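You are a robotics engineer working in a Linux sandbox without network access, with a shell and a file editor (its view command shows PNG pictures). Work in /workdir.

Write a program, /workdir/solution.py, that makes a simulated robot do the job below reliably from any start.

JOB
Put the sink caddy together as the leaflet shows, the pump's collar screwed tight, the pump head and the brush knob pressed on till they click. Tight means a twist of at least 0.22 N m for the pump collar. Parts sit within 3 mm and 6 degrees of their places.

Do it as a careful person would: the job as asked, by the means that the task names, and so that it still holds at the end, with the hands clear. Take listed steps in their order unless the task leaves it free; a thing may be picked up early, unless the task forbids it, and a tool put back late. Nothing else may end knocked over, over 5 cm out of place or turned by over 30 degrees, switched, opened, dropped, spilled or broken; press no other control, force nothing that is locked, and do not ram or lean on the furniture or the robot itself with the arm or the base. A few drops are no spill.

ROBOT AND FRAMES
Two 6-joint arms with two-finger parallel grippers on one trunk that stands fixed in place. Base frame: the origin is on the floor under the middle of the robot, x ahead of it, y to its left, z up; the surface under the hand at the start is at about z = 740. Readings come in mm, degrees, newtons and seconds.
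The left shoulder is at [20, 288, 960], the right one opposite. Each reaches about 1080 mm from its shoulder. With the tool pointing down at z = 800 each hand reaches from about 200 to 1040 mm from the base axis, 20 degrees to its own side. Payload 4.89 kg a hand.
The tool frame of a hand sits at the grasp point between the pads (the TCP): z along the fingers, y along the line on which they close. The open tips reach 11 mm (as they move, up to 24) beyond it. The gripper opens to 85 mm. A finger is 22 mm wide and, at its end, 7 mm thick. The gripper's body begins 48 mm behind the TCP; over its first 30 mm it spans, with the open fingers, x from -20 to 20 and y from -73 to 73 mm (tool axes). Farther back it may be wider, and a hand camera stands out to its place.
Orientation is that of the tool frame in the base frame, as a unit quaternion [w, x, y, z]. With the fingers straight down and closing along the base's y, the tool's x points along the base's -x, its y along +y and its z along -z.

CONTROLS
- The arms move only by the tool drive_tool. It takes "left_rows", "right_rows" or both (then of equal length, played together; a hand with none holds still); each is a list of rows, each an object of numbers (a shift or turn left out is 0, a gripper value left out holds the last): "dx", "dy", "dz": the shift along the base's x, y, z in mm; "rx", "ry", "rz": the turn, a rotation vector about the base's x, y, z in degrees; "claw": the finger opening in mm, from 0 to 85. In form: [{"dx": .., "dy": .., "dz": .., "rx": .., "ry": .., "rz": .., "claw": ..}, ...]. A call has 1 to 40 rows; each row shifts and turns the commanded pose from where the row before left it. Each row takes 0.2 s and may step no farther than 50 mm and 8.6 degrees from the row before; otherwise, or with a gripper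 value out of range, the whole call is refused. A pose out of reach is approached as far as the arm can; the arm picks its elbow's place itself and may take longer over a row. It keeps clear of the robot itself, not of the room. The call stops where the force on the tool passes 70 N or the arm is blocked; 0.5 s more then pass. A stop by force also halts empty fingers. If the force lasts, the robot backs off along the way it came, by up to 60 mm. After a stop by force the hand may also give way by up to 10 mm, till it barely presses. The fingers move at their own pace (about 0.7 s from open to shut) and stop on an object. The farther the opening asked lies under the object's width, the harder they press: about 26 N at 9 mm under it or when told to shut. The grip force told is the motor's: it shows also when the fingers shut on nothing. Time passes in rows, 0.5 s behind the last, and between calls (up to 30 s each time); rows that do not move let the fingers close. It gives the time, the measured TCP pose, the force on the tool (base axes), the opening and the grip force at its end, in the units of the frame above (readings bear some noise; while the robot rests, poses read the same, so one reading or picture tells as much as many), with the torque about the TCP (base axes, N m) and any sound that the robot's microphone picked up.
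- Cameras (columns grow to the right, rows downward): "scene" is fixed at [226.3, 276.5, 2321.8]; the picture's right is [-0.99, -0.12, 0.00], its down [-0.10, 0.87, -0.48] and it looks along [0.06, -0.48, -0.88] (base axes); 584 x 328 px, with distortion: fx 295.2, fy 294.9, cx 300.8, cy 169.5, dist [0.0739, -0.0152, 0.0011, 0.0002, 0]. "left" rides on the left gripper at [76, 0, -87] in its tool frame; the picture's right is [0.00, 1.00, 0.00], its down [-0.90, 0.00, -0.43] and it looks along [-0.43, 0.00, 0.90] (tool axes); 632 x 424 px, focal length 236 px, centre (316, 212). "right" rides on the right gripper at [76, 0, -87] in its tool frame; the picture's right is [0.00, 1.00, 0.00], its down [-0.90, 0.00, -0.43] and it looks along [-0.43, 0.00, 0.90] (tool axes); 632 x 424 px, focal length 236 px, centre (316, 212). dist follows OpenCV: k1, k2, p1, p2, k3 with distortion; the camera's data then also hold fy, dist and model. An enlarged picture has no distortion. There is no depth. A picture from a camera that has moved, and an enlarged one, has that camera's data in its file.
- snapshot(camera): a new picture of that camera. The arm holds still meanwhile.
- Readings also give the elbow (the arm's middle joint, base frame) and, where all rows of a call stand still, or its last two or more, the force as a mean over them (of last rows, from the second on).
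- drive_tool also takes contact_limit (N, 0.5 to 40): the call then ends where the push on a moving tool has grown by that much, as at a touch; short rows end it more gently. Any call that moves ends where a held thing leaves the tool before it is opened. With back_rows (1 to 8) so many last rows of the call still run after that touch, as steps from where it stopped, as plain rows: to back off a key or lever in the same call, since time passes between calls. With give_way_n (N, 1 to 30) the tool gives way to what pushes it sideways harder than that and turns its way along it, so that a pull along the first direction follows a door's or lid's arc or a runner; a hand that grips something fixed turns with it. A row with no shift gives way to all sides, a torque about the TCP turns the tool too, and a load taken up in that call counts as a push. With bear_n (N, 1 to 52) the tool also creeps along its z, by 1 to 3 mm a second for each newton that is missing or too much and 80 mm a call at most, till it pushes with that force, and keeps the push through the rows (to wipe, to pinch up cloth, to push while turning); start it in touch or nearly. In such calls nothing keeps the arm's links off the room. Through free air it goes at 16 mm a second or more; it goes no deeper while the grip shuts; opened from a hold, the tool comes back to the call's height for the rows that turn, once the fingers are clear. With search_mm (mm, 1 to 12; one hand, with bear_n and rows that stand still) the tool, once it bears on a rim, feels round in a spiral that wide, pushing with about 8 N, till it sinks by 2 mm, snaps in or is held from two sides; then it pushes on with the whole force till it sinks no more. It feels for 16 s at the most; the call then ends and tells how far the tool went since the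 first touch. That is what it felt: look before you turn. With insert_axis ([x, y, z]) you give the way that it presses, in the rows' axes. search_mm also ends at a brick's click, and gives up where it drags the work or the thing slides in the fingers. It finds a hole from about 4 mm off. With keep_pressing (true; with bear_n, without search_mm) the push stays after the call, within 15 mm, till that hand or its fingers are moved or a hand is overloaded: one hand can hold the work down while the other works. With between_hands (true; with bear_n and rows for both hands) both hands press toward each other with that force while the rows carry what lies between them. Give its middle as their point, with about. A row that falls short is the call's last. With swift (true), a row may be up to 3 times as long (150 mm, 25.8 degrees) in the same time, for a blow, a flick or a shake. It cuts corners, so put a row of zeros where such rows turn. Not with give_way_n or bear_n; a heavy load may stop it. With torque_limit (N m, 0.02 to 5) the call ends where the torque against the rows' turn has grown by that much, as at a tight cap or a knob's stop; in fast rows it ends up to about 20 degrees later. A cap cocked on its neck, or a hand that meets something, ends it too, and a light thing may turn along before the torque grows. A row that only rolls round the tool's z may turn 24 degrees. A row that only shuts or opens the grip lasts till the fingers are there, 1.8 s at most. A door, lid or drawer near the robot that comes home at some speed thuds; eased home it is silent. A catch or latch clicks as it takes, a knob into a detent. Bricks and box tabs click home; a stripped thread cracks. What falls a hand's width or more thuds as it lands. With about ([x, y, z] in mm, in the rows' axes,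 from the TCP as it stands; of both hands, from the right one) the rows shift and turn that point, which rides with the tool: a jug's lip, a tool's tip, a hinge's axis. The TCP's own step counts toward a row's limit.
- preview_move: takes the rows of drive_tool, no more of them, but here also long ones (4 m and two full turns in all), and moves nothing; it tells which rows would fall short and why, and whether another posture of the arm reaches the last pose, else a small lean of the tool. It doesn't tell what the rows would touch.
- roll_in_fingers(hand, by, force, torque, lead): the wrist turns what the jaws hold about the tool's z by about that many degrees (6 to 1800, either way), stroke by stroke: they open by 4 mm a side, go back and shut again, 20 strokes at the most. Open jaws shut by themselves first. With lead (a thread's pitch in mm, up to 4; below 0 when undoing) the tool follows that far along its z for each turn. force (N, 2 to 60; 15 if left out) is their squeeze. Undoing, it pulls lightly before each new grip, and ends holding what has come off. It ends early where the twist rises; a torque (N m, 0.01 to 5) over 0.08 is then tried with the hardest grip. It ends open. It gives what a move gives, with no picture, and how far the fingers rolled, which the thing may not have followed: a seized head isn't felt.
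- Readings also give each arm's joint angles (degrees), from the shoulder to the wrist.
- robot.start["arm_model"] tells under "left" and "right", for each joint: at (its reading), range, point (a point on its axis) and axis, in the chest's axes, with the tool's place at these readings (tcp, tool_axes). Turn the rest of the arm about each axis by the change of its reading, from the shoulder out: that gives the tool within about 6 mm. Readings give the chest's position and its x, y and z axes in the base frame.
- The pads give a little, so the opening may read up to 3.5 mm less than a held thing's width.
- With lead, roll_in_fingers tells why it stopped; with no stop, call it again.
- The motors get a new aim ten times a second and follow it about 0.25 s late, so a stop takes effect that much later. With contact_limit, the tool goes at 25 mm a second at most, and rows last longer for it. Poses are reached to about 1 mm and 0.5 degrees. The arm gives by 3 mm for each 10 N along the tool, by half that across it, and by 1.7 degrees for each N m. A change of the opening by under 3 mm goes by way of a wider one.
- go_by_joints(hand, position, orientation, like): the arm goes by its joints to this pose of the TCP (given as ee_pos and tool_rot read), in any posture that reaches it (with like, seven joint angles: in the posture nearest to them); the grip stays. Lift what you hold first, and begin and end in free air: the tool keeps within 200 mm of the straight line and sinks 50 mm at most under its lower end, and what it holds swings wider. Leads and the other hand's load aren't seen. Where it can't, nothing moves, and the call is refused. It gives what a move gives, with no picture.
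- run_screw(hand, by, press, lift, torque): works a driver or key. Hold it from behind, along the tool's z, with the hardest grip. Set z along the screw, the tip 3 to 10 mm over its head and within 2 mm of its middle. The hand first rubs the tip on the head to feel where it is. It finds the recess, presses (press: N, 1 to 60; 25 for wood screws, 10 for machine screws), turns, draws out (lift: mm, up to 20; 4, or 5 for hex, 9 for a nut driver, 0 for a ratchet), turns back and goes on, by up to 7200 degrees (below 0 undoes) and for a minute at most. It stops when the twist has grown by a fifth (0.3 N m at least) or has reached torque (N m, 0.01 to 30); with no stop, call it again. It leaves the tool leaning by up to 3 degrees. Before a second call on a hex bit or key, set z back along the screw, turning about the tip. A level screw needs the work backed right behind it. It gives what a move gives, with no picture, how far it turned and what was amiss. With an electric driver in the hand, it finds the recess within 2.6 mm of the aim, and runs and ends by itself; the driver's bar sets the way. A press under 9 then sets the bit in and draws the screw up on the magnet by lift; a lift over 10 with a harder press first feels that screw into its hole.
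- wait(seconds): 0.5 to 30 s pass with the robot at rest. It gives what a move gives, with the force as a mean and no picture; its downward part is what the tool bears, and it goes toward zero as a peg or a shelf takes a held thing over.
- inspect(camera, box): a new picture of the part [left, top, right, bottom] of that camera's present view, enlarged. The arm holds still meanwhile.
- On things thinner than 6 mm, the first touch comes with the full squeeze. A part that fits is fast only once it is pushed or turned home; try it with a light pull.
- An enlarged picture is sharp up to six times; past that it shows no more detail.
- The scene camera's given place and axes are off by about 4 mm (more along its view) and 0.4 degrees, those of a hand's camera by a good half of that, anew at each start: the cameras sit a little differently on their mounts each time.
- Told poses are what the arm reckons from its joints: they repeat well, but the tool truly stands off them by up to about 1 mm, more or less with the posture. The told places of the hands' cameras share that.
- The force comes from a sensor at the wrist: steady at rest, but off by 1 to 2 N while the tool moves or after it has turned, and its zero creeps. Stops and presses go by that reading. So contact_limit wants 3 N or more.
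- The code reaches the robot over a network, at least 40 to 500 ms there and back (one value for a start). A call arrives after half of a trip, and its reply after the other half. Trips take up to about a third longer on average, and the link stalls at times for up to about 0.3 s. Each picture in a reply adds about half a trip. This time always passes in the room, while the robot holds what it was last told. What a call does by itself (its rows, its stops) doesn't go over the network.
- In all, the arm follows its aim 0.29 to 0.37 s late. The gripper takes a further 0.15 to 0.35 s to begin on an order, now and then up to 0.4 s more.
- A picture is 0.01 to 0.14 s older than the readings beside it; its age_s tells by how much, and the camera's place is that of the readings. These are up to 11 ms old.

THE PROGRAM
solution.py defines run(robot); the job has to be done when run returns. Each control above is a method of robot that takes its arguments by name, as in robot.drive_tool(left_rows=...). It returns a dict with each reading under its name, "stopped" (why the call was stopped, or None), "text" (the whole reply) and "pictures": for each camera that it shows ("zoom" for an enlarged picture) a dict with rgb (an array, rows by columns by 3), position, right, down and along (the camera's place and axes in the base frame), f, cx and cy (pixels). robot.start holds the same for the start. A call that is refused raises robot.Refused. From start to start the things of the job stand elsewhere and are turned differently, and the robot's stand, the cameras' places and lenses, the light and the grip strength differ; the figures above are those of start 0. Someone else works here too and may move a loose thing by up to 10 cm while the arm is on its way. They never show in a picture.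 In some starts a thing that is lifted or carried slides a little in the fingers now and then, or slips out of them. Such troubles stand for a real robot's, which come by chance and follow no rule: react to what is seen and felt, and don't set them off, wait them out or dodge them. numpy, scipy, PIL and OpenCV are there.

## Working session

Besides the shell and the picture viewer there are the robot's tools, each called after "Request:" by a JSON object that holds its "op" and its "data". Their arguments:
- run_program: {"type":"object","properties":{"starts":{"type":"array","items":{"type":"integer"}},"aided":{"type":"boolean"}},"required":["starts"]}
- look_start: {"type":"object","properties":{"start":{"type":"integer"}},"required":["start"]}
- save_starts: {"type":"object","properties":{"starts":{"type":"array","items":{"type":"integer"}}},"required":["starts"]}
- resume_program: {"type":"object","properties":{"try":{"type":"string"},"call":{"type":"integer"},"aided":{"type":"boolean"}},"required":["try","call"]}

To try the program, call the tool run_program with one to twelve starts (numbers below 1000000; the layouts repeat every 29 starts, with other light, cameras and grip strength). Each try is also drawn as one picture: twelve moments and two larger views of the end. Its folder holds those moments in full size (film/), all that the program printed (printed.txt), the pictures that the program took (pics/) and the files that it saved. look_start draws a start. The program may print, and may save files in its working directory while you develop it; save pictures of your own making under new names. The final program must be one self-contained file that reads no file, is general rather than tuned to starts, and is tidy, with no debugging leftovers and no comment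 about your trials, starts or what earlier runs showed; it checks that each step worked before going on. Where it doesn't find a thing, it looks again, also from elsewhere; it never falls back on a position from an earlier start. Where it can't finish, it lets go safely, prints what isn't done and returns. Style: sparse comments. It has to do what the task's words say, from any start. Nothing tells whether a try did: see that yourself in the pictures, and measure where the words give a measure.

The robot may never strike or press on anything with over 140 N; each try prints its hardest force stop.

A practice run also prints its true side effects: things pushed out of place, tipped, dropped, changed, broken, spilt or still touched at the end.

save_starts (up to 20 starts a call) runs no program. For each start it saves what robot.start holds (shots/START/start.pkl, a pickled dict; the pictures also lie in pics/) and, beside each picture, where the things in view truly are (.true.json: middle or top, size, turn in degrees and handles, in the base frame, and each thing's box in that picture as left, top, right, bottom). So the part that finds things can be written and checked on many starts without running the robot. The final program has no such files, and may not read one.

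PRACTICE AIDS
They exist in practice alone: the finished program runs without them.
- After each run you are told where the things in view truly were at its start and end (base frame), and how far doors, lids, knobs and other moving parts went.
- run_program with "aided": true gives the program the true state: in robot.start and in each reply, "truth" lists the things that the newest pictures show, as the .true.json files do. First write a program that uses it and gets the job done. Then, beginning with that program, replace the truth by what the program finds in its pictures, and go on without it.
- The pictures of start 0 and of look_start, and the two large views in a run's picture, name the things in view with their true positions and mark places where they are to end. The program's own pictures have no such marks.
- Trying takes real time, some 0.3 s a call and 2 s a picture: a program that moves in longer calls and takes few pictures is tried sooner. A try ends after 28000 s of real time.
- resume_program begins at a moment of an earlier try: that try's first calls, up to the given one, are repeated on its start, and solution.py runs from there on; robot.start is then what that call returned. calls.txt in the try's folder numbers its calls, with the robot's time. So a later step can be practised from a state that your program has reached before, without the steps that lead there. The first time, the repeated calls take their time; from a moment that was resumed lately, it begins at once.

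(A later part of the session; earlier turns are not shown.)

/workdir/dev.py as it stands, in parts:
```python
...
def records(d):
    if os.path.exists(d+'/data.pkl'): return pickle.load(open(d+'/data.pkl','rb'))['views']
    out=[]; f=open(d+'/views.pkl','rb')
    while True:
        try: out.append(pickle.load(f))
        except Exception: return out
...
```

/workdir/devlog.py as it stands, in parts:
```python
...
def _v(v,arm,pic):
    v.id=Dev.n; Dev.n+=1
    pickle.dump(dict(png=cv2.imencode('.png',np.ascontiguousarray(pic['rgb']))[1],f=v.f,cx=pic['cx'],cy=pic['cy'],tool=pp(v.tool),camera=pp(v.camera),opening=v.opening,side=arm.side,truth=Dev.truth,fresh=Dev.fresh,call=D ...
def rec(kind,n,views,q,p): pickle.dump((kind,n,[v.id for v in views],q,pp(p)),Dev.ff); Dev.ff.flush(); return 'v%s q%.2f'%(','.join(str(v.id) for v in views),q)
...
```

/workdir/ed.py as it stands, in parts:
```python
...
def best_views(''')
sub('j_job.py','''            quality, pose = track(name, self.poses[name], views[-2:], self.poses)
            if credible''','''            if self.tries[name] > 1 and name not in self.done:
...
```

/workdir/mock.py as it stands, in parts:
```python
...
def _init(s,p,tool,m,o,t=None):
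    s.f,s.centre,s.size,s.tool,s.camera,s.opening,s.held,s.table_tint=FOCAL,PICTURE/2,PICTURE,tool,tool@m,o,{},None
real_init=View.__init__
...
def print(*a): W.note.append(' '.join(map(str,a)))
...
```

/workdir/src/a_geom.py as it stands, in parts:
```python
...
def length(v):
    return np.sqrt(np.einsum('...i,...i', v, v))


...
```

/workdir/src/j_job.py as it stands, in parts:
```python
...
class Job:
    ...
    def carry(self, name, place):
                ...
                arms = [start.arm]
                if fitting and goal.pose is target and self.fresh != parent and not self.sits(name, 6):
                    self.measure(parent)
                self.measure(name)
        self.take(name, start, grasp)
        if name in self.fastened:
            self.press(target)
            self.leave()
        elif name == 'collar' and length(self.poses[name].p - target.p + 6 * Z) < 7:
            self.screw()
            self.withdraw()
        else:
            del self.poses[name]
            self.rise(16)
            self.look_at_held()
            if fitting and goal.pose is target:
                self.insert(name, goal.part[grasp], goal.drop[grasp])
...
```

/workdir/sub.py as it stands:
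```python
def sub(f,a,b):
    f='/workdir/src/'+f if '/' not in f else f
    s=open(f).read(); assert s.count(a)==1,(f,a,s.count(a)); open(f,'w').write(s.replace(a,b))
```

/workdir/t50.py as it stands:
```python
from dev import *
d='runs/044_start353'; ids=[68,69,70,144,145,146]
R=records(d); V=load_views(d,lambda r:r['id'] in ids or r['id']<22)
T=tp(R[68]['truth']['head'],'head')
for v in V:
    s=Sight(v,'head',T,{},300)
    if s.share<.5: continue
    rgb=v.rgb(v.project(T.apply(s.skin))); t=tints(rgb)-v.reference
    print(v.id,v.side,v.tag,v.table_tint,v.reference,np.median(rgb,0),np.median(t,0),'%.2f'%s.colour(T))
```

```bash
cd /workdir && sed -n 108,146p runs/044_start351/log.txt | cut -c1-170; sed -n 222,250p runs/044_start351/log.txt | cut -c1-170; cat src/b_parts.py | sed -n 50,90p; sed -n 60,100p devlog.py
```

```text
313/700  held collar v116 q0.77 d [ 0.6 -0.   0. ] r [-0.   0.6  0. ] err [0.2 0.4 0.6] tilt 0
313/700  seen barrel v116 q0.82 [ -0.7  -0.1 155.4]
316/711   feel 4 True left [-0.   0.2  2.5] F [-0.1  0.5  0.7] foot 115.0
324/723  track collar v117,118 q0.72 [736.  -52.6 114.3] t0 y-45 err [-0.  -0.6  0.8] tilt 0
324/723  tumbled collar q0.72 [736.  -52.6 114.3] t0 y-45 err [-0.  -0.6  0.8] tilt 0
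324/723  check collar OK [ 0.5 -0.8  0.3]
324/723 == collar
330/748  track collar v119,120 q0.77 [736.2 -52.  115.2] t0 y-45 err [ 0.2 -0.   1.7] tilt 0
330/748  tumbled collar q0.77 [736.2 -52.  115.2] t0 y-45 err [ 0.2 -0.   1.7] tilt 0
330/748  pick collar left tilt 0 w36 open58 cost 0.2
333/754  seen collar v121 q0.77 [-0.2 -0.1  0. ]
339/767  held collar v122 q0.58 d [ 0.2  0.1 -0. ] r [0. 0. 0.] err [-0.2  0.3  1.1] tilt 0
341/770  held collar v123 q0.46 d [ 0.1  0.  -0.1] r [0. 0. 0.] err [0.2 0.1 1.4] tilt 0
341/770  seen barrel v123 q0.01 [-0.1 -0.2 -0. ]
341/770  seen caddy v123 q0.85 [ 0.3  0.2 -0. ]
343/777   feel 4 True left [ 0.3 -0.8 23.8] F [-0.4 -0.2  1.1] foot 136.3
345/778  held collar v124 q0.53 d [ 0.1 -0.  -0. ] r [0. 0. 0.] err [0.5 0.5 0.9] tilt 0
347/782   feel 8.5 True left [ 0.1 -0.3 23.8] F [0.2 0.1 0.8] foot 136.3
350/786   feel 8.5 True left [ 0.3  0.3 23.9] F [ 0.3 -0.5  0.6] foot 136.4
354/792   feel 8.5 True left [ 0.6  0.4 24. ] F [ 0.6 -0.5  0. ] foot 136.5
357/797   feel 8.5 True left [-0.5  0.1 24.1] F [0.9 0.3 0.6] foot 136.6
361/803   feel 8.5 True left [ 0.2  0.4 24. ] F [ 0.1 -0.1  0.1] foot 136.5
363/804  held collar v125 q0.51 d [-0.   0.  -0.1] r [0.  0.1 0. ] err [0.6 0.3 0.8] tilt 0
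365/808   feel 8.5 True left [-0.3 -0.5 23.9] F [0.1 0.1 0.4] foot 136.4
368/812   feel 8.5 True left [-0.9  0.2 23.9] F [-0.5  0.8  0.8] foot 136.4
372/818   feel 8.5 True left [ 0.3 -0.2 23.9] F [0.1 0.1 0.7] foot 136.4
375/822   feel 8.5 True left [ 0.3  0.3 23.9] F [-0.2  0.3  0.1] foot 136.4
378/826   feel 8.5 True left [ 0.2  0.1 23.9] F [-1.5  0.3  0.8] foot 136.4
380/828  held collar v126 q0.50 d [ 0. -0. -0.] r [0.  0.1 0. ] err [-0.3 -0.2  1.1] tilt 0
383/832   feel 8.5 True left [ 0.4 -0.8 23.8] F [-0.4 -0.5  1.7] foot 136.3
386/837   feel 8.5 True left [ 0.3  0.1 24.1] F [-0.1  0.5  0.4] foot 136.6
390/843   feel 8.5 True left [-0.2 -0.5 24. ] F [ 0.2 -0.3  0.5] foot 136.5
393/847   feel 8.5 True left [-0.1 -0.2 24.1] F [0.  0.1 1.6] foot 136.6
396/852   feel 8.5 True left [ 0.3  0.3 24.1] F [ 0.6 -0.2  1.8] foot 136.6
398/853  held collar v127 q0.51 d [ 0. -0. -0.] r [0.  0.1 0. ] err [-0.2  0.7  1.2] tilt 0
400/856   feel 8.5 True left [-0.1 -0.3 23.8] F [0.  0.4 1.3] foot 136.3
403/861   feel 8.5 True left [-0.  -0.5 23.9] F [-0.1  0.4 -0.7] foot 136.4
404/862 PRINT collar: the collar does not go in
407/867  held collar v128 q0.58 d [ 0. -0. -0.] r [0.  0.1 0. ] err [ 0.2 -0.1  0.8] tilt 0
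723/1379  pick collar left tilt 0 w36 open58 cost 0.3
726/1387  seen collar v223 q0.76 [ 0.  -0.5  0. ]
765/1521   turn 35 True F [-0.1  0.6  0.5] M -0.04 z 874.0
789/1552   tighten False 0 0 0 -1 4 3 2 2 3 3 2 2 2 3 4 3 5 4 4 5 6 6 2 2
794/1576   turn 35 True F [2.2 0.4 0.8] M 0.02 z 873.4
818/1607   tighten True 2 2 2 2 7 8 9 11 14 13 19 22 27 31 31 26 29 28 29 22 26 39 2 4
826/1619  track collar v224,225 q0.50 [735.7 -52.4 106.1] t0 y0 err [-0.3  0.6  1.6] tilt 0
826/1619  tumbled collar q0.50 [735.7 -52.4 106.1] t0 y0 err [-0.3  0.6  1.6] tilt 0
826/1619  check collar OK [0.2 0.1 1.1]
826/1619 == head
830/1631  track piston v226,227 q0.91 [735.5 -52.6 117.3] t0 y-30 err [0.5 0.4 1.3] tilt 0
834/1640  track head v228,229 q0.64 [771.3 273.6   1.4] t0 y0 err [0.4 1.1 1.4] tilt 0 dyaw 0
834/1640  pick head left tilt 0 w26 open48 cost 0.5
837/1649  seen head v230 q0.73 [-0.  -0.4 -0. ]
843/1661  held head v231 q0.70 d [0.1 0.  0.9] r [ 0.  -0.6 -0.1] err [0.5 1.  0.4] tilt 0 dyaw 0
845/1668  held head v232 q0.84 d [-0.  0.  0.] r [ 0.  -0.  -0.3] err [ 0.6 -0.1  1.1] tilt 1 dyaw -0
845/1668  seen piston v232 q0.58 [11.9  0.8 54.3]
848/1673   feel 4 True left [ 0.5 -0.5  6.7] F [ 0.3 -0.1  0.1] foot 161.7
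849/1678   ! snap stopped in row 19 (left hand): the force on the tool changed by as much as was asked; the 
849/1678   feel 13 True left [ 0.5 -0.3 13.6] F [-0.4 -0.6  3. ] foot 155.6
851/1682   feel 14 True left [ 0.9 -0.3 14.5] F [-0.4  0.3  1.8] foot 155.5
853/1685   feel 6 False left [ 0.  -0.2 -0.2] F [0.3 0.1 1. ] foot 156.0
861/1696  track head v233,234 q0.73 [735.8 -52.4 156.7] t0 y-86 err [0.3 0.6 1.7] tilt 1 dyaw 0
861/1696  check head OK [-0.1  0.1  1.7]
861/1696 == cup
867/1722  track caddy v235,236 q0.90 [ 741.8 -135.6    0.2] t0 y-86 err [-0.2  0.4 -0.1] tilt 0
871/1731  track cup v237,238 q0.55 [ 912.4 -229.     0. ] t0 y0 err [0.4 0.  0.1] tilt 0
871/1731  pick cup right tilt 0 w56 open78 cost 0.1
874/1738  seen cup v239 q0.55 [-0.   0.1 -0. ]
    some with a penalty;
    rests: tilts, some with a spin about its axis, in which it may lie or be laid on the table.
    """

    def __init__(self, parent, seat, entry, drop, holds, rests=(0, 90), period=0, reversible=False, snaps=False):
        self.parent, self.seat, self.entry, self.drop = parent, np.array(seat, float), entry, drop
        self.holds = [(np.array(at) if np.ndim(at) else at * Z, width, across, sum(penalty) + 0.3 * rank ** 0.5)
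                      for rank, (at, width, across, *penalty) in enumerate(holds)]
        self.rests = [turn(Y, rest[0]) @ turn(Z, rest[1]) if np.ndim(rest) else turn(Y, rest) for rest in rests]
        self.period, self.reversible, self.snaps = period, reversible, snaps


STEPS = {
    'bottle': Fitting('caddy', (-83.1, 0, 11), 21, 0, [(70, 52, 90), (50, 52, 90)], period=90),
    'seal': Fitting('bottle', (0, 0, 108), 0, 0, [(5.2, 28, 90)], reversible=True),
    'barrel': Fitting('bottle', (0, 0, 16), 100, 46, [(102, 28, 90), (84, 19, 90), (70, 19, 90)], (84, 180)),
    'spring': Fitting('barrel', (0, 0, 55), 49, 38, [(27, 11.1, 90)], reversible=True),
    'piston': Fitting('barrel', (0, 0, 89), 15, 0, [(40, 9, 90), (31, 9, 90), (7, 12.5, 90, 4),
                                                    (25, 50, None, 6), ((4, 0, 25), 50, None, 9)], (0, 93)),
    'collar': Fitting('barrel', (0, 0, 87), 52, 0, [(16, 36.5, 90)], (0, 90, 180)),
    'head': Fitting('piston', (0, 0, 39), 11, 0,
                    [(12, 26, a + half) for a in (0, 20, -20, 40, -40, 55, -55) for half in (0, 180)]
                    + [((x, -13.5, 16), 53, a, 4) for x in (-3, 3) for a in (-90, 90)]
                    + [(3, 26, a, 24) for a in (78, 102, -78, -102)] + [(11, 22, None, 6)],
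                    (0, (90, 12), (-90, -12), 180), period=360, snaps=True),
    'cup': Fitting('caddy', (-12, 0, 11), 21, 6, [(29.5, 56, 90), (18, 56, 90)], (0, 90, 180)),
    'brush': Fitting('cup', (0, 0, 4), 32, 6, [(37, 45, 90), (53, 12, 90)], (0, 90, 141)),
    'knob': Fitting('brush', (0, 0, 46), 12, 0, [(29.5, 35.5, 90)], (0, 90, 77, 180), snaps=True),
    'grid': Fitting('caddy', (73.1, 0, 11), 21, 6, [(22, 16, 0), (27, 52, 90), (1.5, 63.6, 90)],
                    (0, 25, 138, (101, 90), 180), period=180),
    'fin': Fitting('grid', (0, 0, 3), 29, 6, [(60, 5.8, 0), (48, 60, 90), ((2, 0, 48), 60, 90, 4),
                                              (37.3, 74.6, None, 6), ((2, 0, 37.3), 74.6, None, 8)],
                   (0, 90, (90, 90)), period=180),
}
# Where parts sit once they are fast, counted from a part that is then still in sight.
FAST = {'collar': ('bottle', (0, 0, 94)), 'head': ('collar', (0, 0, 50)), 'knob': ('cup', (0, 0, 50))}
hook(None,'track',lambda r,n,p,vs,o:log(' track',n,rec('track',n,vs,*r),ps(r[1]),err(n,r[1])))
hook(None,'tumbled',lambda r,s,n,vs:log(' tumbled',n,'q%.2f'%r[0],ps(r[1]),err(n,r[1])))
hook(None,'track_held',lambda r,n,p,v,*a:log(' held',n,rec('held',n,[v],*r),'d',(r[1].p-p.p)@v.tool.R,'r',rotvec(r[1].R@p.R.T)@v.tool.R,err(n,r[1])))
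hook(None,'refine',lambda r,*a:setattr(Dev,'last',r))
_ss=Job.shift_seen
def _shift(j,n,v):
    try: return _ss(j,n,v)
    finally: log(' seen',n,rec('seen',n,[v],*Dev.last),Dev.last[1].p-j.poses[n].p)
Job.shift_seen=_shift
def _feel(r,a,pose,force,*x):
    if r or a.holding: log('  feel',force,r,'left',a.pose.p-pose.p,'F',a.force,'foot %.1f'%((a.pose@a.in_hand).p[2]-TABLE) if a.holding else '')
hook(Arm,'feel',_feel)
def _fo(r,a,poses,*x,**k):
    if 'torque_limit' in k and (r or Dev.verbose): log('  turn',len(poses),r,'F',a.force,'M %.2f'%a.moment[2],'z %.1f'%a.pose.p[2])
Dev.verbose=False
hook(Arm,'follow',_fo)
_t=Job.tighten
def _tighten(j,*a):
    M=[]; rd=j.arm.read
    j.arm.read=lambda r:(rd(r),M.append(round(100*j.arm.moment[2])))
    try: r=_t(j,*a)
    finally: del j.arm.read
    log('  tighten',r,*M); return r
Job.tighten=_tighten
hook(Job,'check',lambda r,j,n:log(' check',n,'OK' if r else 'BAD',j.poses[n].p-j.seat(n).p if n in j.poses else None))
hook(None,'coil_shows',lambda r,b,v:log(' coil %.2f v%d'%(r,v.id)))
_run=run
def run(robot):
    robot=Spy(robot)
    try: _run(robot)
    except BaseException:
        import traceback; log('CRASH',traceback.format_exc()[-900:]); raise
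    finally: log('END real %.0f cpu %.0f MB %.0f views %d'%(time.time()-Dev.t0,time.process_time(),resource.getrusage(0).ru_maxrss/1024,Dev.n))
```

```bash
cd /workdir && cat src/h_plan.py; sed -n 1,50p src/b_parts.py
```

```text
# ---------------------------------------------------------------- planning

# Places on a pad that may take a part: offset from its middle, distance from its tip, cost.
PAD_SPOTS = ((0, 12, 0), (0, 7, 0.2), (0, 3.6, 1), (7, 3.4, 1.6), (-7, 3.4, 1.6))
SPARE_OPENINGS = ((22, 0), (13, 0.15), (7, 0.8))
RELEASE, HOVER, STAND_OFF, ALOFT = 8, 15, 60, TABLE + 145


def opened(grasp, width, spare):
    balls = hand_balls(round(min(width + spare, OPEN)))
    return grasp.apply(balls[:, :3]), balls


@lru_cache(None)
def grasps_of(name):
    """Tool poses in the part's frame, their widths and their costs."""
    shape, found = SHAPES[name], []
    choices = product(STEPS[name].holds, range(-165, 181, 15), PAD_SPOTS)
    for (point, width, across, penalty), pitch, (x, bite, cost) in choices:
        R = (turn(X, 90) if across is None else turn(Z, across - 90)) @ turn(Y, pitch) @ DOWN
        grasp = Pose(point - R @ (x, 0, tip_reach(width) - bite), R)
        P, balls = opened(grasp, width, 0)
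        shut = shape.distance(P) - balls[:, 3] - balls[:, 4] + 1.6
        P, balls = opened(stack([grasp.back(d) for d in (0, 12, 24)]), width, RELEASE)
        room = min(shut.min(), (shape.distance(P) - balls[:, 3] - balls[:, 4]).min())
        P = grasp.local(np.r_[shape.skin, shape.points])
        between_pads = P[(abs(P[:, 0]) < 12) & (P[:, 2] < tip_reach(width) + 1), 1]
        if room > 0 and np.ptp(between_pads) < width + 2.4:
            found.append((grasp, width, cost + penalty))
    grasps, widths, costs = zip(*found)
    return stack(grasps), np.array(widths), np.array(costs)


def levelled(pose):
    """The pose of a round part, spun about its axis so that its y axis is level."""
    return Pose(pose.p, turn(Z, heading(pose.axis)) @ turn(Y, angle(pose.axis, Z)))


def alike(name, pose):
    """All poses in which the part looks as it does in this one."""
    step = STEPS[name]
    turns = [Pose(R=turn(Z, a)) for a in range(0, 360, step.period or 15)]
    if step.reversible:
        turns += [flipped(name) @ spin for spin in turns]
    return (pose if step.period else levelled(pose)) @ stack(turns)


def crowding(gap, comfort):
    return np.where(gap < 0, np.inf, np.maximum(1 - gap / comfort, 0) ** 2)


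class Reach:
    """For each grasp of a part in one pose: what it costs an arm, and with which tool pose and opening."""

    def __init__(self, scene, arm, name, pose, seat=False, ignore=()):
        step = STEPS[name]
        grasps, widths, costs = grasps_of(name)
        self.arm, self.pose = arm, pose
        parts = alike(name, pose)
        tools = parts[None] @ grasps[:, None]
        rise = step.entry + HOVER if seat else 50
        lifts = np.array([0, 6, 12, 20, 30, 38, 46, 70, rise] if seat else [0, 15])
        lifts = lifts[lifts <= rise]
        left, roll, _ = arm.posture(tools)
        left = np.min([left, arm.posture(tools + rise * Z)[0], arm.posture(tools.back(STAND_OFF))[0]], 0)
        tilt, askew = angle(tools.axis, -Z), abs(tools.R[..., 2, 1])
        cost = (tilt / 35) ** 2 + (roll / 200) ** 2 + 4 * askew + crowding(left, 25) + costs[:, None] / 2
        cost[(tilt > 67) | (askew > 0.55)] = np.inf
        if seat and name == 'barrel':
            # Let go from below its flange, it would hang on the fingers.
            cost[widths < widths.max()] = np.inf
        spare, drop = np.zeros(cost.shape), np.zeros(cost.shape)

        def gap(poses, opening):
            return scene.gap(*arm.balls(poses, min(opening, OPEN)), (name, *ignore))

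        for width in set(widths):
            at = np.isfinite(cost) & (widths == width)[:, None]
            if at.any():
                tool, first = tools[at], np.flatnonzero(lifts <= (step.drop if seat else 0))
                shut = np.array([gap(tool + lift * Z, width).min(1) for lift in lifts])
                shut = np.minimum.accumulate(shut[::-1])[::-1][first]
                prices = 1.5 * crowding(shut, 4) + lifts[first, None] / 25
                drop[at], cost[at] = lifts[prices.argmin(0)], cost[at] + prices.min(0)
                at &= np.isfinite(cost)
            if at.any():
                tool = tools[at] + drop[at][:, None] * Z
                way = stack([tool.back(d) for d in (0, 15, 35, STAND_OFF)])
                choices = np.array([(RELEASE, 0)] if seat else SPARE_OPENINGS)
                gaps = np.array([gap(way, width + extra).min(0) for extra in choices[:, 0]])
                prices = crowding(gaps.min(2), 4) + crowding(gaps[..., PAD_BALLS:].min(2), 12) + choices[:, 1:]
                spare[at], cost[at] = choices[prices.argmin(0), 0], cost[at] + prices.min(0)
        best = np.arange(len(cost)), cost.argmin(1)
        self.cost, self.tool, self.part = cost[best], tools[best], parts[best[1]]
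        self.opening, self.drop, self.width = np.minimum(widths + spare[best], OPEN), drop[best], widths


def cheapest(starts, goals):
    """The best pair of reaches of one arm with a common grasp: cost, start, goal and grasp."""
    pairs = [((a.cost + b.cost).min(), a, b, (a.cost + b.cost).argmin())
             for a in starts for b in goals if a.arm is b.arm]
    return min(pairs, key=lambda pair: pair[0], default=(np.inf,))


def free_spots(scene, arms, name):
    room = scene.open_ground(name) - SHAPES[name].radius
    far = [length((GROUND * arm.mirror - ARM_BASE)[..., :2]) for arm in arms]
    spots = []
    for distance in (np.maximum(*far), *far):
        value = np.minimum(room, 70) - np.maximum(distance - 800, 0) / 3 - length(GROUND - scene.poses[name].p) / 40
        spots.append(GROUND.reshape(-1, 3)[np.where(room > 10, value, -np.inf).argmax()])
        room = np.where(length(GROUND - spots[-1]) < 60, 0, room)
    return spots


def plan_transfer(scene, arms, name, seat, pickers):
    """The next carry that brings a part to its seat: straight there, or first to a free spot on the table."""
    step = STEPS[name]
    starts = [Reach(scene, arm, name, scene.poses[name]) for arm in pickers]
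    goals = [Reach(scene, arm, name, seat, True) for arm in arms]
    direct = cheapest(starts, goals)
    if direct[0] < 8 or not any(np.isfinite(start.cost).any() for start in starts):
        return direct
    spots, stops, best = free_spots(scene, arms, name), [], direct
    for R in *step.rests[:3], scene.poses[name].R:
        yaws = range(0, 360 if lying(R) else step.period or 1, 45)
        for spot, yaw in product(spots, yaws):
            pose = resting(name, turn(Z, yaw) @ R, spot)
            stops.append(([Reach(scene, arm, name, pose) for arm in arms], 4 if lying(R) else 1))
        onward = [cheapest(stop, goals)[0] + price for stop, price in stops]
        onward = [min([cost] + [cheapest(stop, later)[0] + price + rest for (later, _), rest in zip(stops, onward)])
                  for (stop, price), cost in zip(stops, onward)]
        for (stop, _), rest in zip(stops, onward):
            cost, *carry = cheapest(starts, stop)
            if cost + rest < best[0]:
                best = cost + rest, *carry
        if np.isfinite(best[0]):
            return best
    as_it_is = [resting(name, scene.poses[name].R, spot) for spot in spots]
    return cheapest(starts, [Reach(scene, arm, name, pose) for arm, pose in product(pickers, as_it_is)])


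def clearance(scene, arm, tools):
    gap = scene.gap(*arm.balls(tools, arm.opening)).min(-1)
    if arm.holding:
        shape = SHAPES[arm.holding]
        P = np.r_[thinned(shape.skin, 80), thinned(shape.corners, 32)]
        gap = np.minimum(gap, scene.gap((tools @ arm.in_hand).apply(P), 0).min(-1))
    return gap


def plan_route(scene, arm, goal):
    """Poses that lead the tool to the goal, rising over what is in the way."""
    line = arm.between(arm.pose, goal, 14)
    lifts = np.arange(-216, 330, 12)
    zero = np.flatnonzero(lifts == 0)[0]
    tools = line[:, None] + lifts[:, None] * Z
    left = arm.posture(tools)[0]
    left -= (np.cumprod(left[:, zero] < 0) * left[:, zero])[:, None]
    straight = clearance(scene, arm, line)
    if left[:, zero].min() > -6 and straight.min() >= min(ROOMY - 2, straight[0], straight[-1]) - 0.5:
        if length((goal.p - arm.pose.p)[:2]) < 70 or (not arm.holding and line.p[:, 2].min() > ALOFT - 10):
            return line[1:]
    z = tools.p[..., 2]
    usable = (left > -6) & (z > TABLE) & (z < TABLE + 380)
    gap = np.full(z.shape, -100.0)
    gap[usable] = clearance(scene, arm, tools[usable])
    cost = 20 * (1 - gap / ROOMY) ** 3
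    cost += (z - TABLE) / 300 if arm.holding else np.maximum(ALOFT - z, 0) / 60
    least = np.full((len(line), 1), 3.0)
    least[-2:] = min(3, straight[-1] - 1)
    least[:4] = np.minimum(least[:4], straight[0] - 1)
    cost = np.where(gap < least, 1e6, cost + 0.15)

    total, came = np.where(lifts == 0, 0, np.inf), []
    for column in cost:
        climb = np.cumsum(column) - column / 2
        ways = total[:, None] + abs(climb - climb[:, None]) + (column + column[:, None]) / 2
        came.append(ways.argmin(0))
        total = ways.min(0)
    if total[zero] >= 1e6:
        return None
    route, level = [], zero
    for k in reversed(range(len(line))):
        route.append(tools[k, level])
        if came[k][level] != level:
            level = came[k][level]
            route.append(tools[k, level])
    return route[-2::-1]


def viewpoints(scene, arm, name, earlier, slant):
    """Tool poses from which the hand's camera sees a part, from another side than in the earlier views."""
    P = scene.poses[name].apply(thinned(SHAPES[name].skin, 40))
    middle = (P.min(0) + P.max(0)) / 2
    outward = heading(middle - ARM_BASE * arm.mirror)
    leans = (0, 0), (20, 0), (38, 0), (25, 60), (25, -60)
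    turns = [arm.pose.R] + [turn(Z, outward + side) @ turn(Y, -lean) @ turn(Z, roll - side) @ DOWN
                            for (lean, side), roll in product(leans, (0, -55, 55, -110, 110, 160))]
    offsets = lattice((0, 42, 84), (0, -58, 58), 1.1 * SHAPES[name].radius + np.array([37, 62, 97, 132, 182, 252]))
    tools = stack([Pose(middle - R @ offset, R) for R in turns for offset in offsets])
    tools = tools[(arm.posture(tools)[0] > 2) & (tools.p[:, 2] < TABLE + 360)]
    cost = 2 * crowding(clearance(scene, arm, tools) - 8, 20)
    tools, cost = tools[np.isfinite(cost)], cost[np.isfinite(cost)]

    P = thinned(P[scene.gap_to_parts(P, 0, [name]) >= min(1, scene.gap_to_parts(P, 0, [name]).max())], 14)
    eyes, local = tools.apply(CAMERA.p), tools.local(P).reshape(-1, 3)
    q = CAMERA.local(local)
    hidden = hand_hides(local, arm.opening) | (abs(q[:, :2]) * FOCAL > 0.46 * PICTURE * q[:, 2:]).any(1)
    rays = P[:, None] + unit(eyes[:, None] - P)[:, :, None] * np.geomspace(5, 150, 14)[:, None]
    hidden = hidden.reshape(-1, len(P)) | (scene.gap_to_parts(rays, 0, [name]) < 0).any(2)

    sight = eyes - middle
    turning = np.degrees(np.arccos(np.clip((np.einsum('nij,ij->n', tools.R, arm.pose.R) - 1) / 2, -1, 1)))
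    cost += 6 * hidden.mean(1) + length(sight) / 120 + ((angle(sight, Z) - slant) / (5 + slant / 2)) ** 2
    cost += length(tools.p - arm.pose.p) / 400 + turning / 90 + np.maximum(ALOFT - tools.p[:, 2], 0) / 25
    for view in earlier:
        cost += np.maximum(32 - angle(sight, view.camera.p - middle), 0) / 6
    return tools[np.argsort(cost)[:6]]


# ---------------------------------------------------------------- the parts

SHAPES = {
    'caddy': Shape([block(120, 41.8, 0, 3.4, seen=False), block(120, 41.8, 3.4, 31.4)],
                   [rim(27.1, 27.1, 0, 31.4, (-83.1, 0)), bore(29.2, 31.4, at=(-12, 0)),
                    rim(41.2, 33.2, 0, 31.4, (73.1, 0))],
                   [block(27.1, 27.1, 11, 200, at=(-83.1, 0)), lathe((29.2, 11), (29.2, 200), at=(-12, 0)),
                    block(41.2, 33.2, 11, 200, at=(73.1, 0))]),
    'rack': Shape([block(54.8, 59.8, 0, 21.5), lathe((8, 21.5), (8, 60), at=(25, 30)),
                   block(2.5, 24, 22, 36, at=(18.7, -30), seen=False),
                   block(2.5, 24, 22, 36, at=(31.3, -30), seen=False)],
                  [bore(7, 21.5, at=(-27.5, y)) for y in (-30, 30)]),
    'bottle': Shape([Solid([(z, 26 - cut, 26 - cut, 5.8 - cut) for z, cut in
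                            ((0, 4), (4, 0), (82.8, 0), (85.5, 0.7), (87.4, 2.7), (88.2, 5.3))]),
                     lathe((13.8, 88.2), (13.8, 107.5), (13.3, 108))], [bore(10.35, 107.85)]),
    'seal': Shape([lathe((13.3, 0), (14.25, 0.8), (14.25, 7.2), (13.3, 8))], [bore(11.03, 8)]),
    'barrel': Shape([lathe((3.1, 0), (3.1, 47), (9.85, 52.5), (9.85, 100)),
                     lathe((14.15, 100), (14.15, 103.5), (13.65, 104))],
                    [bore(7.9, 104), bore(6.7, 102.8), bore(6.7, 55)], [lathe((6.9, 50), (6.9, 200))]),
    'spring': Shape([lathe((5.55, 0), (5.55, 33.5))]),
    'piston': Shape([lathe((5.5, 0), (6.25, 0.8), (6.25, 14)), lathe((4.5, 14), (4.5, 49), (3.5, 50))]),
    'collar': Shape([lathe((17.8, 0), (18.3, 0.5), (18.3, 26.3), (18, 26.4), (18, 29))],
                    [bore(18.05, 29), bore(6, 29), bore(17.8, 0, facing=-Z), bore(15.4, 0, facing=-Z)]),
    'head': Shape([lathe((13, 0), (13, 19.8), (10.8, 22)),
                   Solid([(z, 4.5 - cut, 14 - cut, 0) for z, cut in ((13.6, 1.2), (14.8, 0), (19, 0), (20.2, 1.2))],
                         at=(0, -26))]),
    'cup': Shape([lathe((26.9, 0), (27.85, 0.9), (27.85, 36.2))], [bore(27.75, 36.2), bore(25.8, 36.2)],
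                 [lathe((25.8, 4), (25.8, 200))]),
    'brush': Shape([lathe((21.5, 0), (21.5, 23.5), seen=False),
                    lathe((21.5, 23.5), (22.55, 24.5), (22.55, 43.3), (19.5, 46.5)),
                    lathe((6, 46.5), (6, 57), (4.7, 58.4))]),
    'knob': Shape([lathe((13, 0), (12, 14), (18, 22.7), (18, 36.6), (16.4, 40.4), (10, 44.5), (3, 46))]),
    'grid': Shape([block(39.9, 31.8, 0, 3), block(38, 29, 3, 6.4, seen=False),
                   block(1.6, 26, 3, 32, at=(6.4, 0)), block(1.6, 26, 3, 32, at=(-6.4, 0))],
                  [rim(1.6, 26, 0, 32, (x, 0)) for x in (-6.4, 6.4)]
                  + [rim(13.1, 1.5, 0, 6.4, (x, y)) for x in (-24.5, 24.5) for y in (-27, 0, 27)]),
    'fin': Shape([Solid([(z, 2.9, b, 0) for z, b in
                         ((0, 29.7), (59.6, 29.7), (65.3, 28.6), (70.2, 25.3), (73.5, 20.4), (74.6, 14.7))])]),
}


class Fitting:
    """How a part goes in: on which parent and where, and how it may be held and laid down.

    entry: height over the seat where it meets the parent; drop: height from which it may be let go;
    period: turn about its axis after which it looks the same, 0 if round;
    holds: level (or point), width and heading (None if along its axis) of each line on which the fingers may close,
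    some with a penalty;
```

```bash
cd /workdir && export OMP_NUM_THREADS=1; python - <<'E'
from sub import sub
sub('j_job.py',"length(self.poses[name].p - target.p + 6 * Z) < 7","length(self.poses[name].p - target.p + 4 * Z) < 10")
E
sed -i 's/s.table_tint=FOCAL,PICTURE\/2,PICTURE,tool,tool@m,o,{},None/s.table_tint=FOCAL,PICTURE\/2,PICTURE,tool,tool@m,o,{},np.zeros(3)/' mock.py
sed -i 's/poses={n:pp(p) for n,p in Dev.job.poses.items()}/poses={n:pp(p) for n,p in Dev.job.poses.items()} if hasattr(Dev,"job") else {}/' devlog.py
python sv.py 044_start351 122 123 124; python - <<'E'
from dev import *
R=records('runs/044_start351')
for i in (121,122,123,124,128): print(i,R[i]['truth']['bottle'],'bottle' in R[i]['fresh'])
E
python t50.py 2>&1 | tail -3; sed -i 's/,v.reference,/,/; s/v.reference/v.table_tint/' t50.py; python t50.py
```

```text
121 {'name': 'soap bottle', 'centre': [736.0, -52.0, 805.0], 'size': [52.0, 52.0, 108.0], 'yaw': -86.0, 'tilt': 0, 'foot_top_z': [751.0, 859.0]} True
122 {'name': 'soap bottle', 'centre': [736.0, -52.0, 872.0], 'size': [52.0, 52.0, 108.0], 'yaw': -86.0, 'tilt': 0, 'foot_top_z': [818.0, 926.0]} True
123 {'name': 'soap bottle', 'centre': [735.0, -52.0, 871.0], 'size': [52.0, 52.0, 108.0], 'yaw': -126.0, 'tilt': 0, 'foot_top_z': [816.0, 925.0]} True
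124 {'name': 'soap bottle', 'centre': [735.0, -52.0, 828.0], 'size': [52.0, 52.0, 108.0], 'yaw': -126.0, 'tilt': 0, 'foot_top_z': [774.0, 882.0]} True
128 {'name': 'soap bottle', 'centre': [736.0, -52.0, 819.0], 'size': [52.0, 52.0, 108.0], 'yaw': -85.0, 'tilt': 0, 'foot_top_z': [765.0, 873.0]} True
    rgb=v.rgb(v.project(T.apply(s.skin))); t=tints(rgb)-v.reference
                                                        ^^^^^^^^^^^
AttributeError: 'View' object has no attribute 'reference'
0 left survey [0.13 0.1  4.94] [45.34 41.93 40.07] [-0.05 -0.02 -0.94] 0.89
1 right survey [0.06 0.46 4.96] [86.54 66.35 51.11] [-0.06 -0.01 -0.59] 0.75
2 left survey [0.12 0.12 4.76] [44.06 40.94 39.04] [-0.04 -0.03 -0.78] 0.77
4 left survey [0.12 0.12 4.89] [57.7  55.02 53.23] [-0.08 -0.05 -0.68] 0.81
10 left survey [0.13 0.1  4.92] [39.94 37.07 35.56] [-0.04 -0.03 -1.02] 0.86
12 left survey [0.13 0.11 4.96] [46.4  43.04 40.58] [-0.03 -0.02 -0.96] 0.77
14 right survey [0.07 0.46 4.87] [68.29 50.26 41.09] [-0.04 -0.02 -0.71] 0.79
15 right survey [0.07 0.45 4.93] [102.24  80.62  64.67] [-0.11 -0.04 -0.4 ] 0.61
68 right head [0.06 0.45 4.87] [81.47 65.41 47.39] [-0.1  -0.03 -0.55] 0.79
69 right head [0.07 0.46 4.73] [44.08 31.16 23.56] [-0.12 -0.02 -0.94] 0.82
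70 right head [0.06 0.45 4.91] [61.79 44.55 35.41] [-0.12 -0.   -0.84] 0.75
144 right head [0.07 0.45 4.86] [73.12 56.11 42.75] [-0.12 -0.04 -0.64] 0.86
145 right head [0.07 0.45 4.82] [60.69 42.54 34.03] [-0.1  -0.   -0.78] 0.76
146 right head [0.07 0.45 4.73] [51.14 35.94 28.3 ] [-0.12 -0.02 -0.83] 0.81
```

View /workdir/o.png

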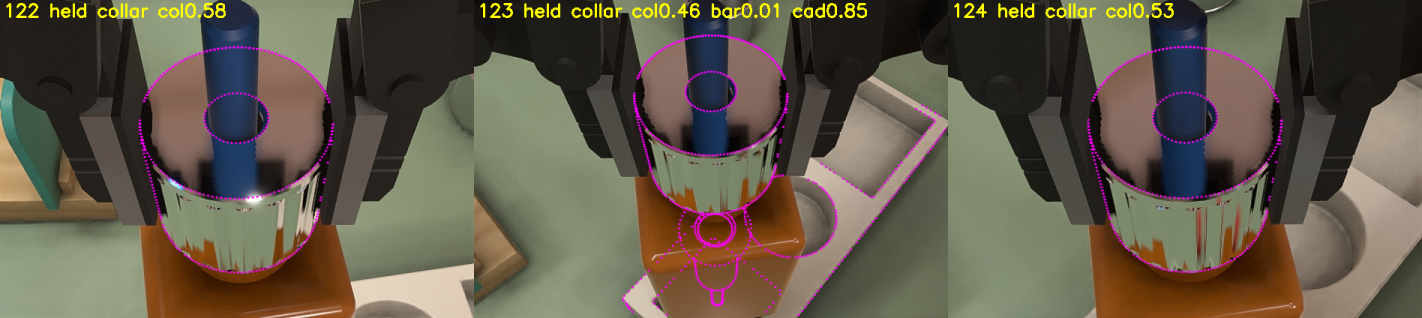

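Request:
{"op": "save_starts", "data": {"starts": [2000,2001,2002,2003,2004,2005,2006,2007,2008,2009,2010,2011,2012,2013,2014,2015,2016,2017,2018,2019]}}

```text
shots/2000: start.pkl, pics/000_scene.true.json, pics/000_right.true.json, pics/000_left.true.json
shots/2001: start.pkl, pics/000_scene.true.json, pics/000_right.true.json, pics/000_left.true.json
shots/2002: start.pkl, pics/000_scene.true.json, pics/000_right.true.json, pics/000_left.true.json
shots/2003: start.pkl, pics/000_scene.true.json, pics/000_right.true.json, pics/000_left.true.json
shots/2004: start.pkl, pics/000_scene.true.json, pics/000_right.true.json, pics/000_left.true.json
shots/2005: start.pkl, pics/000_scene.true.json, pics/000_right.true.json, pics/000_left.true.json
shots/2006: start.pkl, pics/000_scene.true.json, pics/000_right.true.json, pics/000_left.true.json
shots/2007: start.pkl, pics/000_scene.true.json, pics/000_right.true.json, pics/000_left.true.json
shots/2008: start.pkl, pics/000_scene.true.json, pics/000_right.true.json, pics/000_left.true.json
shots/2009: start.pkl, pics/000_scene.true.json, pics/000_right.true.json, pics/000_left.true.json
shots/2010: start.pkl, pics/000_scene.true.json, pics/000_right.true.json, pics/000_left.true.json
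shots/2011: start.pkl, pics/000_scene.true.json, pics/000_right.true.json, pics/000_left.true.json
shots/2012: start.pkl, pics/000_scene.true.json, pics/000_right.true.json, pics/000_left.true.json
shots/2013: start.pkl, pics/000_scene.true.json, pics/000_right.true.json, pics/000_left.true.json
shots/2014: start.pkl, pics/000_scene.true.json, pics/000_right.true.json, pics/000_left.true.json
shots/2015: start.pkl, pics/000_scene.true.json, pics/000_right.true.json, pics/000_left.true.json
shots/2016: start.pkl, pics/000_scene.true.json, pics/000_right.true.json, pics/000_left.true.json
shots/2017: start.pkl, pics/000_scene.true.json, pics/000_right.true.json, pics/000_left.true.json
shots/2018: start.pkl, pics/000_scene.true.json, pics/000_right.true.json, pics/000_left.true.json
shots/2019: start.pkl, pics/000_scene.true.json, pics/000_right.true.json, pics/000_left.true.json
```

```bash
cd /workdir; ls shots/2000 shots/2000/pics; cat par.sh
```

```text
shots/2000:
pics
start.pkl

shots/2000/pics:
000_left.json
000_left.png
000_left.true.json
000_right.json
000_right.png
000_right.true.json
000_scene.json
000_scene.png
000_scene.true.json
#!/bin/sh
export OMP_NUM_THREADS=1; (python $1 0 > a0.txt 2>&1 &  python $1 1 > a1.txt 2>&1; wait); cat a0.txt a1.txt
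```

Request:
{"op": "save_starts", "data": {"starts": [2020,2021,2022,2023,2024,2025,2026,2027,2028,2029,2030,2031,2032,2033,2034,2035,2036,2037,2038,2039]}}

```text
shots/2020: start.pkl, pics/000_scene.true.json, pics/000_right.true.json, pics/000_left.true.json
shots/2021: start.pkl, pics/000_scene.true.json, pics/000_right.true.json, pics/000_left.true.json
shots/2022: start.pkl, pics/000_scene.true.json, pics/000_right.true.json, pics/000_left.true.json
shots/2023: start.pkl, pics/000_scene.true.json, pics/000_right.true.json, pics/000_left.true.json
shots/2024: start.pkl, pics/000_scene.true.json, pics/000_right.true.json, pics/000_left.true.json
shots/2025: start.pkl, pics/000_scene.true.json, pics/000_right.true.json, pics/000_left.true.json
shots/2026: start.pkl, pics/000_scene.true.json, pics/000_right.true.json, pics/000_left.true.json
shots/2027: start.pkl, pics/000_scene.true.json, pics/000_right.true.json, pics/000_left.true.json
shots/2028: start.pkl, pics/000_scene.true.json, pics/000_right.true.json, pics/000_left.true.json
shots/2029: start.pkl, pics/000_scene.true.json, pics/000_right.true.json, pics/000_left.true.json
shots/2030: start.pkl, pics/000_scene.true.json, pics/000_right.true.json, pics/000_left.true.json
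shots/2031: start.pkl, pics/000_scene.true.json, pics/000_right.true.json, pics/000_left.true.json
shots/2032: start.pkl, pics/000_scene.true.json, pics/000_right.true.json, pics/000_left.true.json
shots/2033: start.pkl, pics/000_scene.true.json, pics/000_right.true.json, pics/000_left.true.json
shots/2034: start.pkl, pics/000_scene.true.json, pics/000_right.true.json, pics/000_left.true.json
shots/2035: start.pkl, pics/000_scene.true.json, pics/000_right.true.json, pics/000_left.true.json
shots/2036: start.pkl, pics/000_scene.true.json, pics/000_right.true.json, pics/000_left.true.json
shots/2037: start.pkl, pics/000_scene.true.json, pics/000_right.true.json, pics/000_left.true.json
shots/2038: start.pkl, pics/000_scene.true.json, pics/000_right.true.json, pics/000_left.true.json
shots/2039: start.pkl, pics/000_scene.true.json, pics/000_right.true.json, pics/000_left.true.json
```

Request:
{"op": "save_starts", "data": {"starts": [2040,2041,2042,2043,2044,2045,2046,2047,2048,2049,2050,2051,2052,2053,2054,2055,2056,2057,2058,2059]}}

```text
shots/2040: start.pkl, pics/000_scene.true.json, pics/000_right.true.json, pics/000_left.true.json
shots/2041: start.pkl, pics/000_scene.true.json, pics/000_right.true.json, pics/000_left.true.json
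shots/2042: start.pkl, pics/000_scene.true.json, pics/000_right.true.json, pics/000_left.true.json
shots/2043: start.pkl, pics/000_scene.true.json, pics/000_right.true.json, pics/000_left.true.json
shots/2044: start.pkl, pics/000_scene.true.json, pics/000_right.true.json, pics/000_left.true.json
shots/2045: start.pkl, pics/000_scene.true.json, pics/000_right.true.json, pics/000_left.true.json
shots/2046: start.pkl, pics/000_scene.true.json, pics/000_right.true.json, pics/000_left.true.json
shots/2047: start.pkl, pics/000_scene.true.json, pics/000_right.true.json, pics/000_left.true.json
shots/2048: start.pkl, pics/000_scene.true.json, pics/000_right.true.json, pics/000_left.true.json
shots/2049: start.pkl, pics/000_scene.true.json, pics/000_right.true.json, pics/000_left.true.json
shots/2050: start.pkl, pics/000_scene.true.json, pics/000_right.true.json, pics/000_left.true.json
shots/2051: start.pkl, pics/000_scene.true.json, pics/000_right.true.json, pics/000_left.true.json
shots/2052: start.pkl, pics/000_scene.true.json, pics/000_right.true.json, pics/000_left.true.json
shots/2053: start.pkl, pics/000_scene.true.json, pics/000_right.true.json, pics/000_left.true.json
shots/2054: start.pkl, pics/000_scene.true.json, pics/000_right.true.json, pics/000_left.true.json
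shots/2055: start.pkl, pics/000_scene.true.json, pics/000_right.true.json, pics/000_left.true.json
shots/2056: start.pkl, pics/000_scene.true.json, pics/000_right.true.json, pics/000_left.true.json
shots/2057: start.pkl, pics/000_scene.true.json, pics/000_right.true.json, pics/000_left.true.json
shots/2058: start.pkl, pics/000_scene.true.json, pics/000_right.true.json, pics/000_left.true.json
shots/2059: start.pkl, pics/000_scene.true.json, pics/000_right.true.json, pics/000_left.true.json
```

Request:
{"op": "save_starts", "data": {"starts": [2060,2061,2062,2063,2064,2065,2066,2067,2068,2069,2070,2071,2072,2073,2074,2075,2076,2077,2078,2079]}}

```text
shots/2060: start.pkl, pics/000_scene.true.json, pics/000_right.true.json, pics/000_left.true.json
shots/2061: start.pkl, pics/000_scene.true.json, pics/000_right.true.json, pics/000_left.true.json
shots/2062: start.pkl, pics/000_scene.true.json, pics/000_right.true.json, pics/000_left.true.json
shots/2063: start.pkl, pics/000_scene.true.json, pics/000_right.true.json, pics/000_left.true.json
shots/2064: start.pkl, pics/000_scene.true.json, pics/000_right.true.json, pics/000_left.true.json
shots/2065: start.pkl, pics/000_scene.true.json, pics/000_right.true.json, pics/000_left.true.json
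shots/2066: start.pkl, pics/000_scene.true.json, pics/000_right.true.json, pics/000_left.true.json
shots/2067: start.pkl, pics/000_scene.true.json, pics/000_right.true.json, pics/000_left.true.json
shots/2068: start.pkl, pics/000_scene.true.json, pics/000_right.true.json, pics/000_left.true.json
shots/2069: start.pkl, pics/000_scene.true.json, pics/000_right.true.json, pics/000_left.true.json
shots/2070: start.pkl, pics/000_scene.true.json, pics/000_right.true.json, pics/000_left.true.json
shots/2071: start.pkl, pics/000_scene.true.json, pics/000_right.true.json, pics/000_left.true.json
shots/2072: start.pkl, pics/000_scene.true.json, pics/000_right.true.json, pics/000_left.true.json
shots/2073: start.pkl, pics/000_scene.true.json, pics/000_right.true.json, pics/000_left.true.json
shots/2074: start.pkl, pics/000_scene.true.json, pics/000_right.true.json, pics/000_left.true.json
shots/2075: start.pkl, pics/000_scene.true.json, pics/000_right.true.json, pics/000_left.true.json
shots/2076: start.pkl, pics/000_scene.true.json, pics/000_right.true.json, pics/000_left.true.json
shots/2077: start.pkl, pics/000_scene.true.json, pics/000_right.true.json, pics/000_left.true.json
shots/2078: start.pkl, pics/000_scene.true.json, pics/000_right.true.json, pics/000_left.true.json
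shots/2079: start.pkl, pics/000_scene.true.json, pics/000_right.true.json, pics/000_left.true.json
```

Request:
{"op": "save_starts", "data": {"starts": [2080,2081,2082,2083,2084,2085,2086,2087,2088,2089,2090,2091,2092,2093,2094,2095,2096,2097,2098,2099]}}

```text
shots/2080: start.pkl, pics/000_scene.true.json, pics/000_right.true.json, pics/000_left.true.json
shots/2081: start.pkl, pics/000_scene.true.json, pics/000_right.true.json, pics/000_left.true.json
shots/2082: start.pkl, pics/000_scene.true.json, pics/000_right.true.json, pics/000_left.true.json
shots/2083: start.pkl, pics/000_scene.true.json, pics/000_right.true.json, pics/000_left.true.json
shots/2084: start.pkl, pics/000_scene.true.json, pics/000_right.true.json, pics/000_left.true.json
shots/2085: start.pkl, pics/000_scene.true.json, pics/000_right.true.json, pics/000_left.true.json
shots/2086: start.pkl, pics/000_scene.true.json, pics/000_right.true.json, pics/000_left.true.json
shots/2087: start.pkl, pics/000_scene.true.json, pics/000_right.true.json, pics/000_left.true.json
shots/2088: start.pkl, pics/000_scene.true.json, pics/000_right.true.json, pics/000_left.true.json
shots/2089: start.pkl, pics/000_scene.true.json, pics/000_right.true.json, pics/000_left.true.json
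shots/2090: start.pkl, pics/000_scene.true.json, pics/000_right.true.json, pics/000_left.true.json
shots/2091: start.pkl, pics/000_scene.true.json, pics/000_right.true.json, pics/000_left.true.json
shots/2092: start.pkl, pics/000_scene.true.json, pics/000_right.true.json, pics/000_left.true.json
shots/2093: start.pkl, pics/000_scene.true.json, pics/000_right.true.json, pics/000_left.true.json
shots/2094: start.pkl, pics/000_scene.true.json, pics/000_right.true.json, pics/000_left.true.json
shots/2095: start.pkl, pics/000_scene.true.json, pics/000_right.true.json, pics/000_left.true.json
shots/2096: start.pkl, pics/000_scene.true.json, pics/000_right.true.json, pics/000_left.true.json
shots/2097: start.pkl, pics/000_scene.true.json, pics/000_right.true.json, pics/000_left.true.json
shots/2098: start.pkl, pics/000_scene.true.json, pics/000_right.true.json, pics/000_left.true.json
shots/2099: start.pkl, pics/000_scene.true.json, pics/000_right.true.json, pics/000_left.true.json
```

Request:
{"op": "save_starts", "data": {"starts": [2100,2101,2102,2103,2104,2105,2106,2107,2108,2109,2110,2111,2112,2113,2114,2115,2116,2117,2118,2119]}}

```text
shots/2100: start.pkl, pics/000_scene.true.json, pics/000_right.true.json, pics/000_left.true.json
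shots/2101: start.pkl, pics/000_scene.true.json, pics/000_right.true.json, pics/000_left.true.json
shots/2102: start.pkl, pics/000_scene.true.json, pics/000_right.true.json, pics/000_left.true.json
shots/2103: start.pkl, pics/000_scene.true.json, pics/000_right.true.json, pics/000_left.true.json
shots/2104: start.pkl, pics/000_scene.true.json, pics/000_right.true.json, pics/000_left.true.json
shots/2105: start.pkl, pics/000_scene.true.json, pics/000_right.true.json, pics/000_left.true.json
shots/2106: start.pkl, pics/000_scene.true.json, pics/000_right.true.json, pics/000_left.true.json
shots/2107: start.pkl, pics/000_scene.true.json, pics/000_right.true.json, pics/000_left.true.json
shots/2108: start.pkl, pics/000_scene.true.json, pics/000_right.true.json, pics/000_left.true.json
shots/2109: start.pkl, pics/000_scene.true.json, pics/000_right.true.json, pics/000_left.true.json
shots/2110: start.pkl, pics/000_scene.true.json, pics/000_right.true.json, pics/000_left.true.json
shots/2111: start.pkl, pics/000_scene.true.json, pics/000_right.true.json, pics/000_left.true.json
shots/2112: start.pkl, pics/000_scene.true.json, pics/000_right.true.json, pics/000_left.true.json
shots/2113: start.pkl, pics/000_scene.true.json, pics/000_right.true.json, pics/000_left.true.json
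shots/2114: start.pkl, pics/000_scene.true.json, pics/000_right.true.json, pics/000_left.true.json
shots/2115: start.pkl, pics/000_scene.true.json, pics/000_right.true.json, pics/000_left.true.json
shots/2116: start.pkl, pics/000_scene.true.json, pics/000_right.true.json, pics/000_left.true.json
shots/2117: start.pkl, pics/000_scene.true.json, pics/000_right.true.json, pics/000_left.true.json
shots/2118: start.pkl, pics/000_scene.true.json, pics/000_right.true.json, pics/000_left.true.json
shots/2119: start.pkl, pics/000_scene.true.json, pics/000_right.true.json, pics/000_left.true.json
```

Request:
{"op": "save_starts", "data": {"starts": [2120,2121,2122,2123,2124,2125,2126,2127,2128,2129,2130,2131,2132,2133,2134,2135,2136,2137,2138,2139]}}

```text
shots/2120: start.pkl, pics/000_scene.true.json, pics/000_right.true.json, pics/000_left.true.json
shots/2121: start.pkl, pics/000_scene.true.json, pics/000_right.true.json, pics/000_left.true.json
shots/2122: start.pkl, pics/000_scene.true.json, pics/000_right.true.json, pics/000_left.true.json
shots/2123: start.pkl, pics/000_scene.true.json, pics/000_right.true.json, pics/000_left.true.json
shots/2124: start.pkl, pics/000_scene.true.json, pics/000_right.true.json, pics/000_left.true.json
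shots/2125: start.pkl, pics/000_scene.true.json, pics/000_right.true.json, pics/000_left.true.json
shots/2126: start.pkl, pics/000_scene.true.json, pics/000_right.true.json, pics/000_left.true.json
shots/2127: start.pkl, pics/000_scene.true.json, pics/000_right.true.json, pics/000_left.true.json
shots/2128: start.pkl, pics/000_scene.true.json, pics/000_right.true.json, pics/000_left.true.json
shots/2129: start.pkl, pics/000_scene.true.json, pics/000_right.true.json, pics/000_left.true.json
shots/2130: start.pkl, pics/000_scene.true.json, pics/000_right.true.json, pics/000_left.true.json
shots/2131: start.pkl, pics/000_scene.true.json, pics/000_right.true.json, pics/000_left.true.json
shots/2132: start.pkl, pics/000_scene.true.json, pics/000_right.true.json, pics/000_left.true.json
shots/2133: start.pkl, pics/000_scene.true.json, pics/000_right.true.json, pics/000_left.true.json
shots/2134: start.pkl, pics/000_scene.true.json, pics/000_right.true.json, pics/000_left.true.json
shots/2135: start.pkl, pics/000_scene.true.json, pics/000_right.true.json, pics/000_left.true.json
shots/2136: start.pkl, pics/000_scene.true.json, pics/000_right.true.json, pics/000_left.true.json
shots/2137: start.pkl, pics/000_scene.true.json, pics/000_right.true.json, pics/000_left.true.json
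shots/2138: start.pkl, pics/000_scene.true.json, pics/000_right.true.json, pics/000_left.true.json
shots/2139: start.pkl, pics/000_scene.true.json, pics/000_right.true.json, pics/000_left.true.json
```

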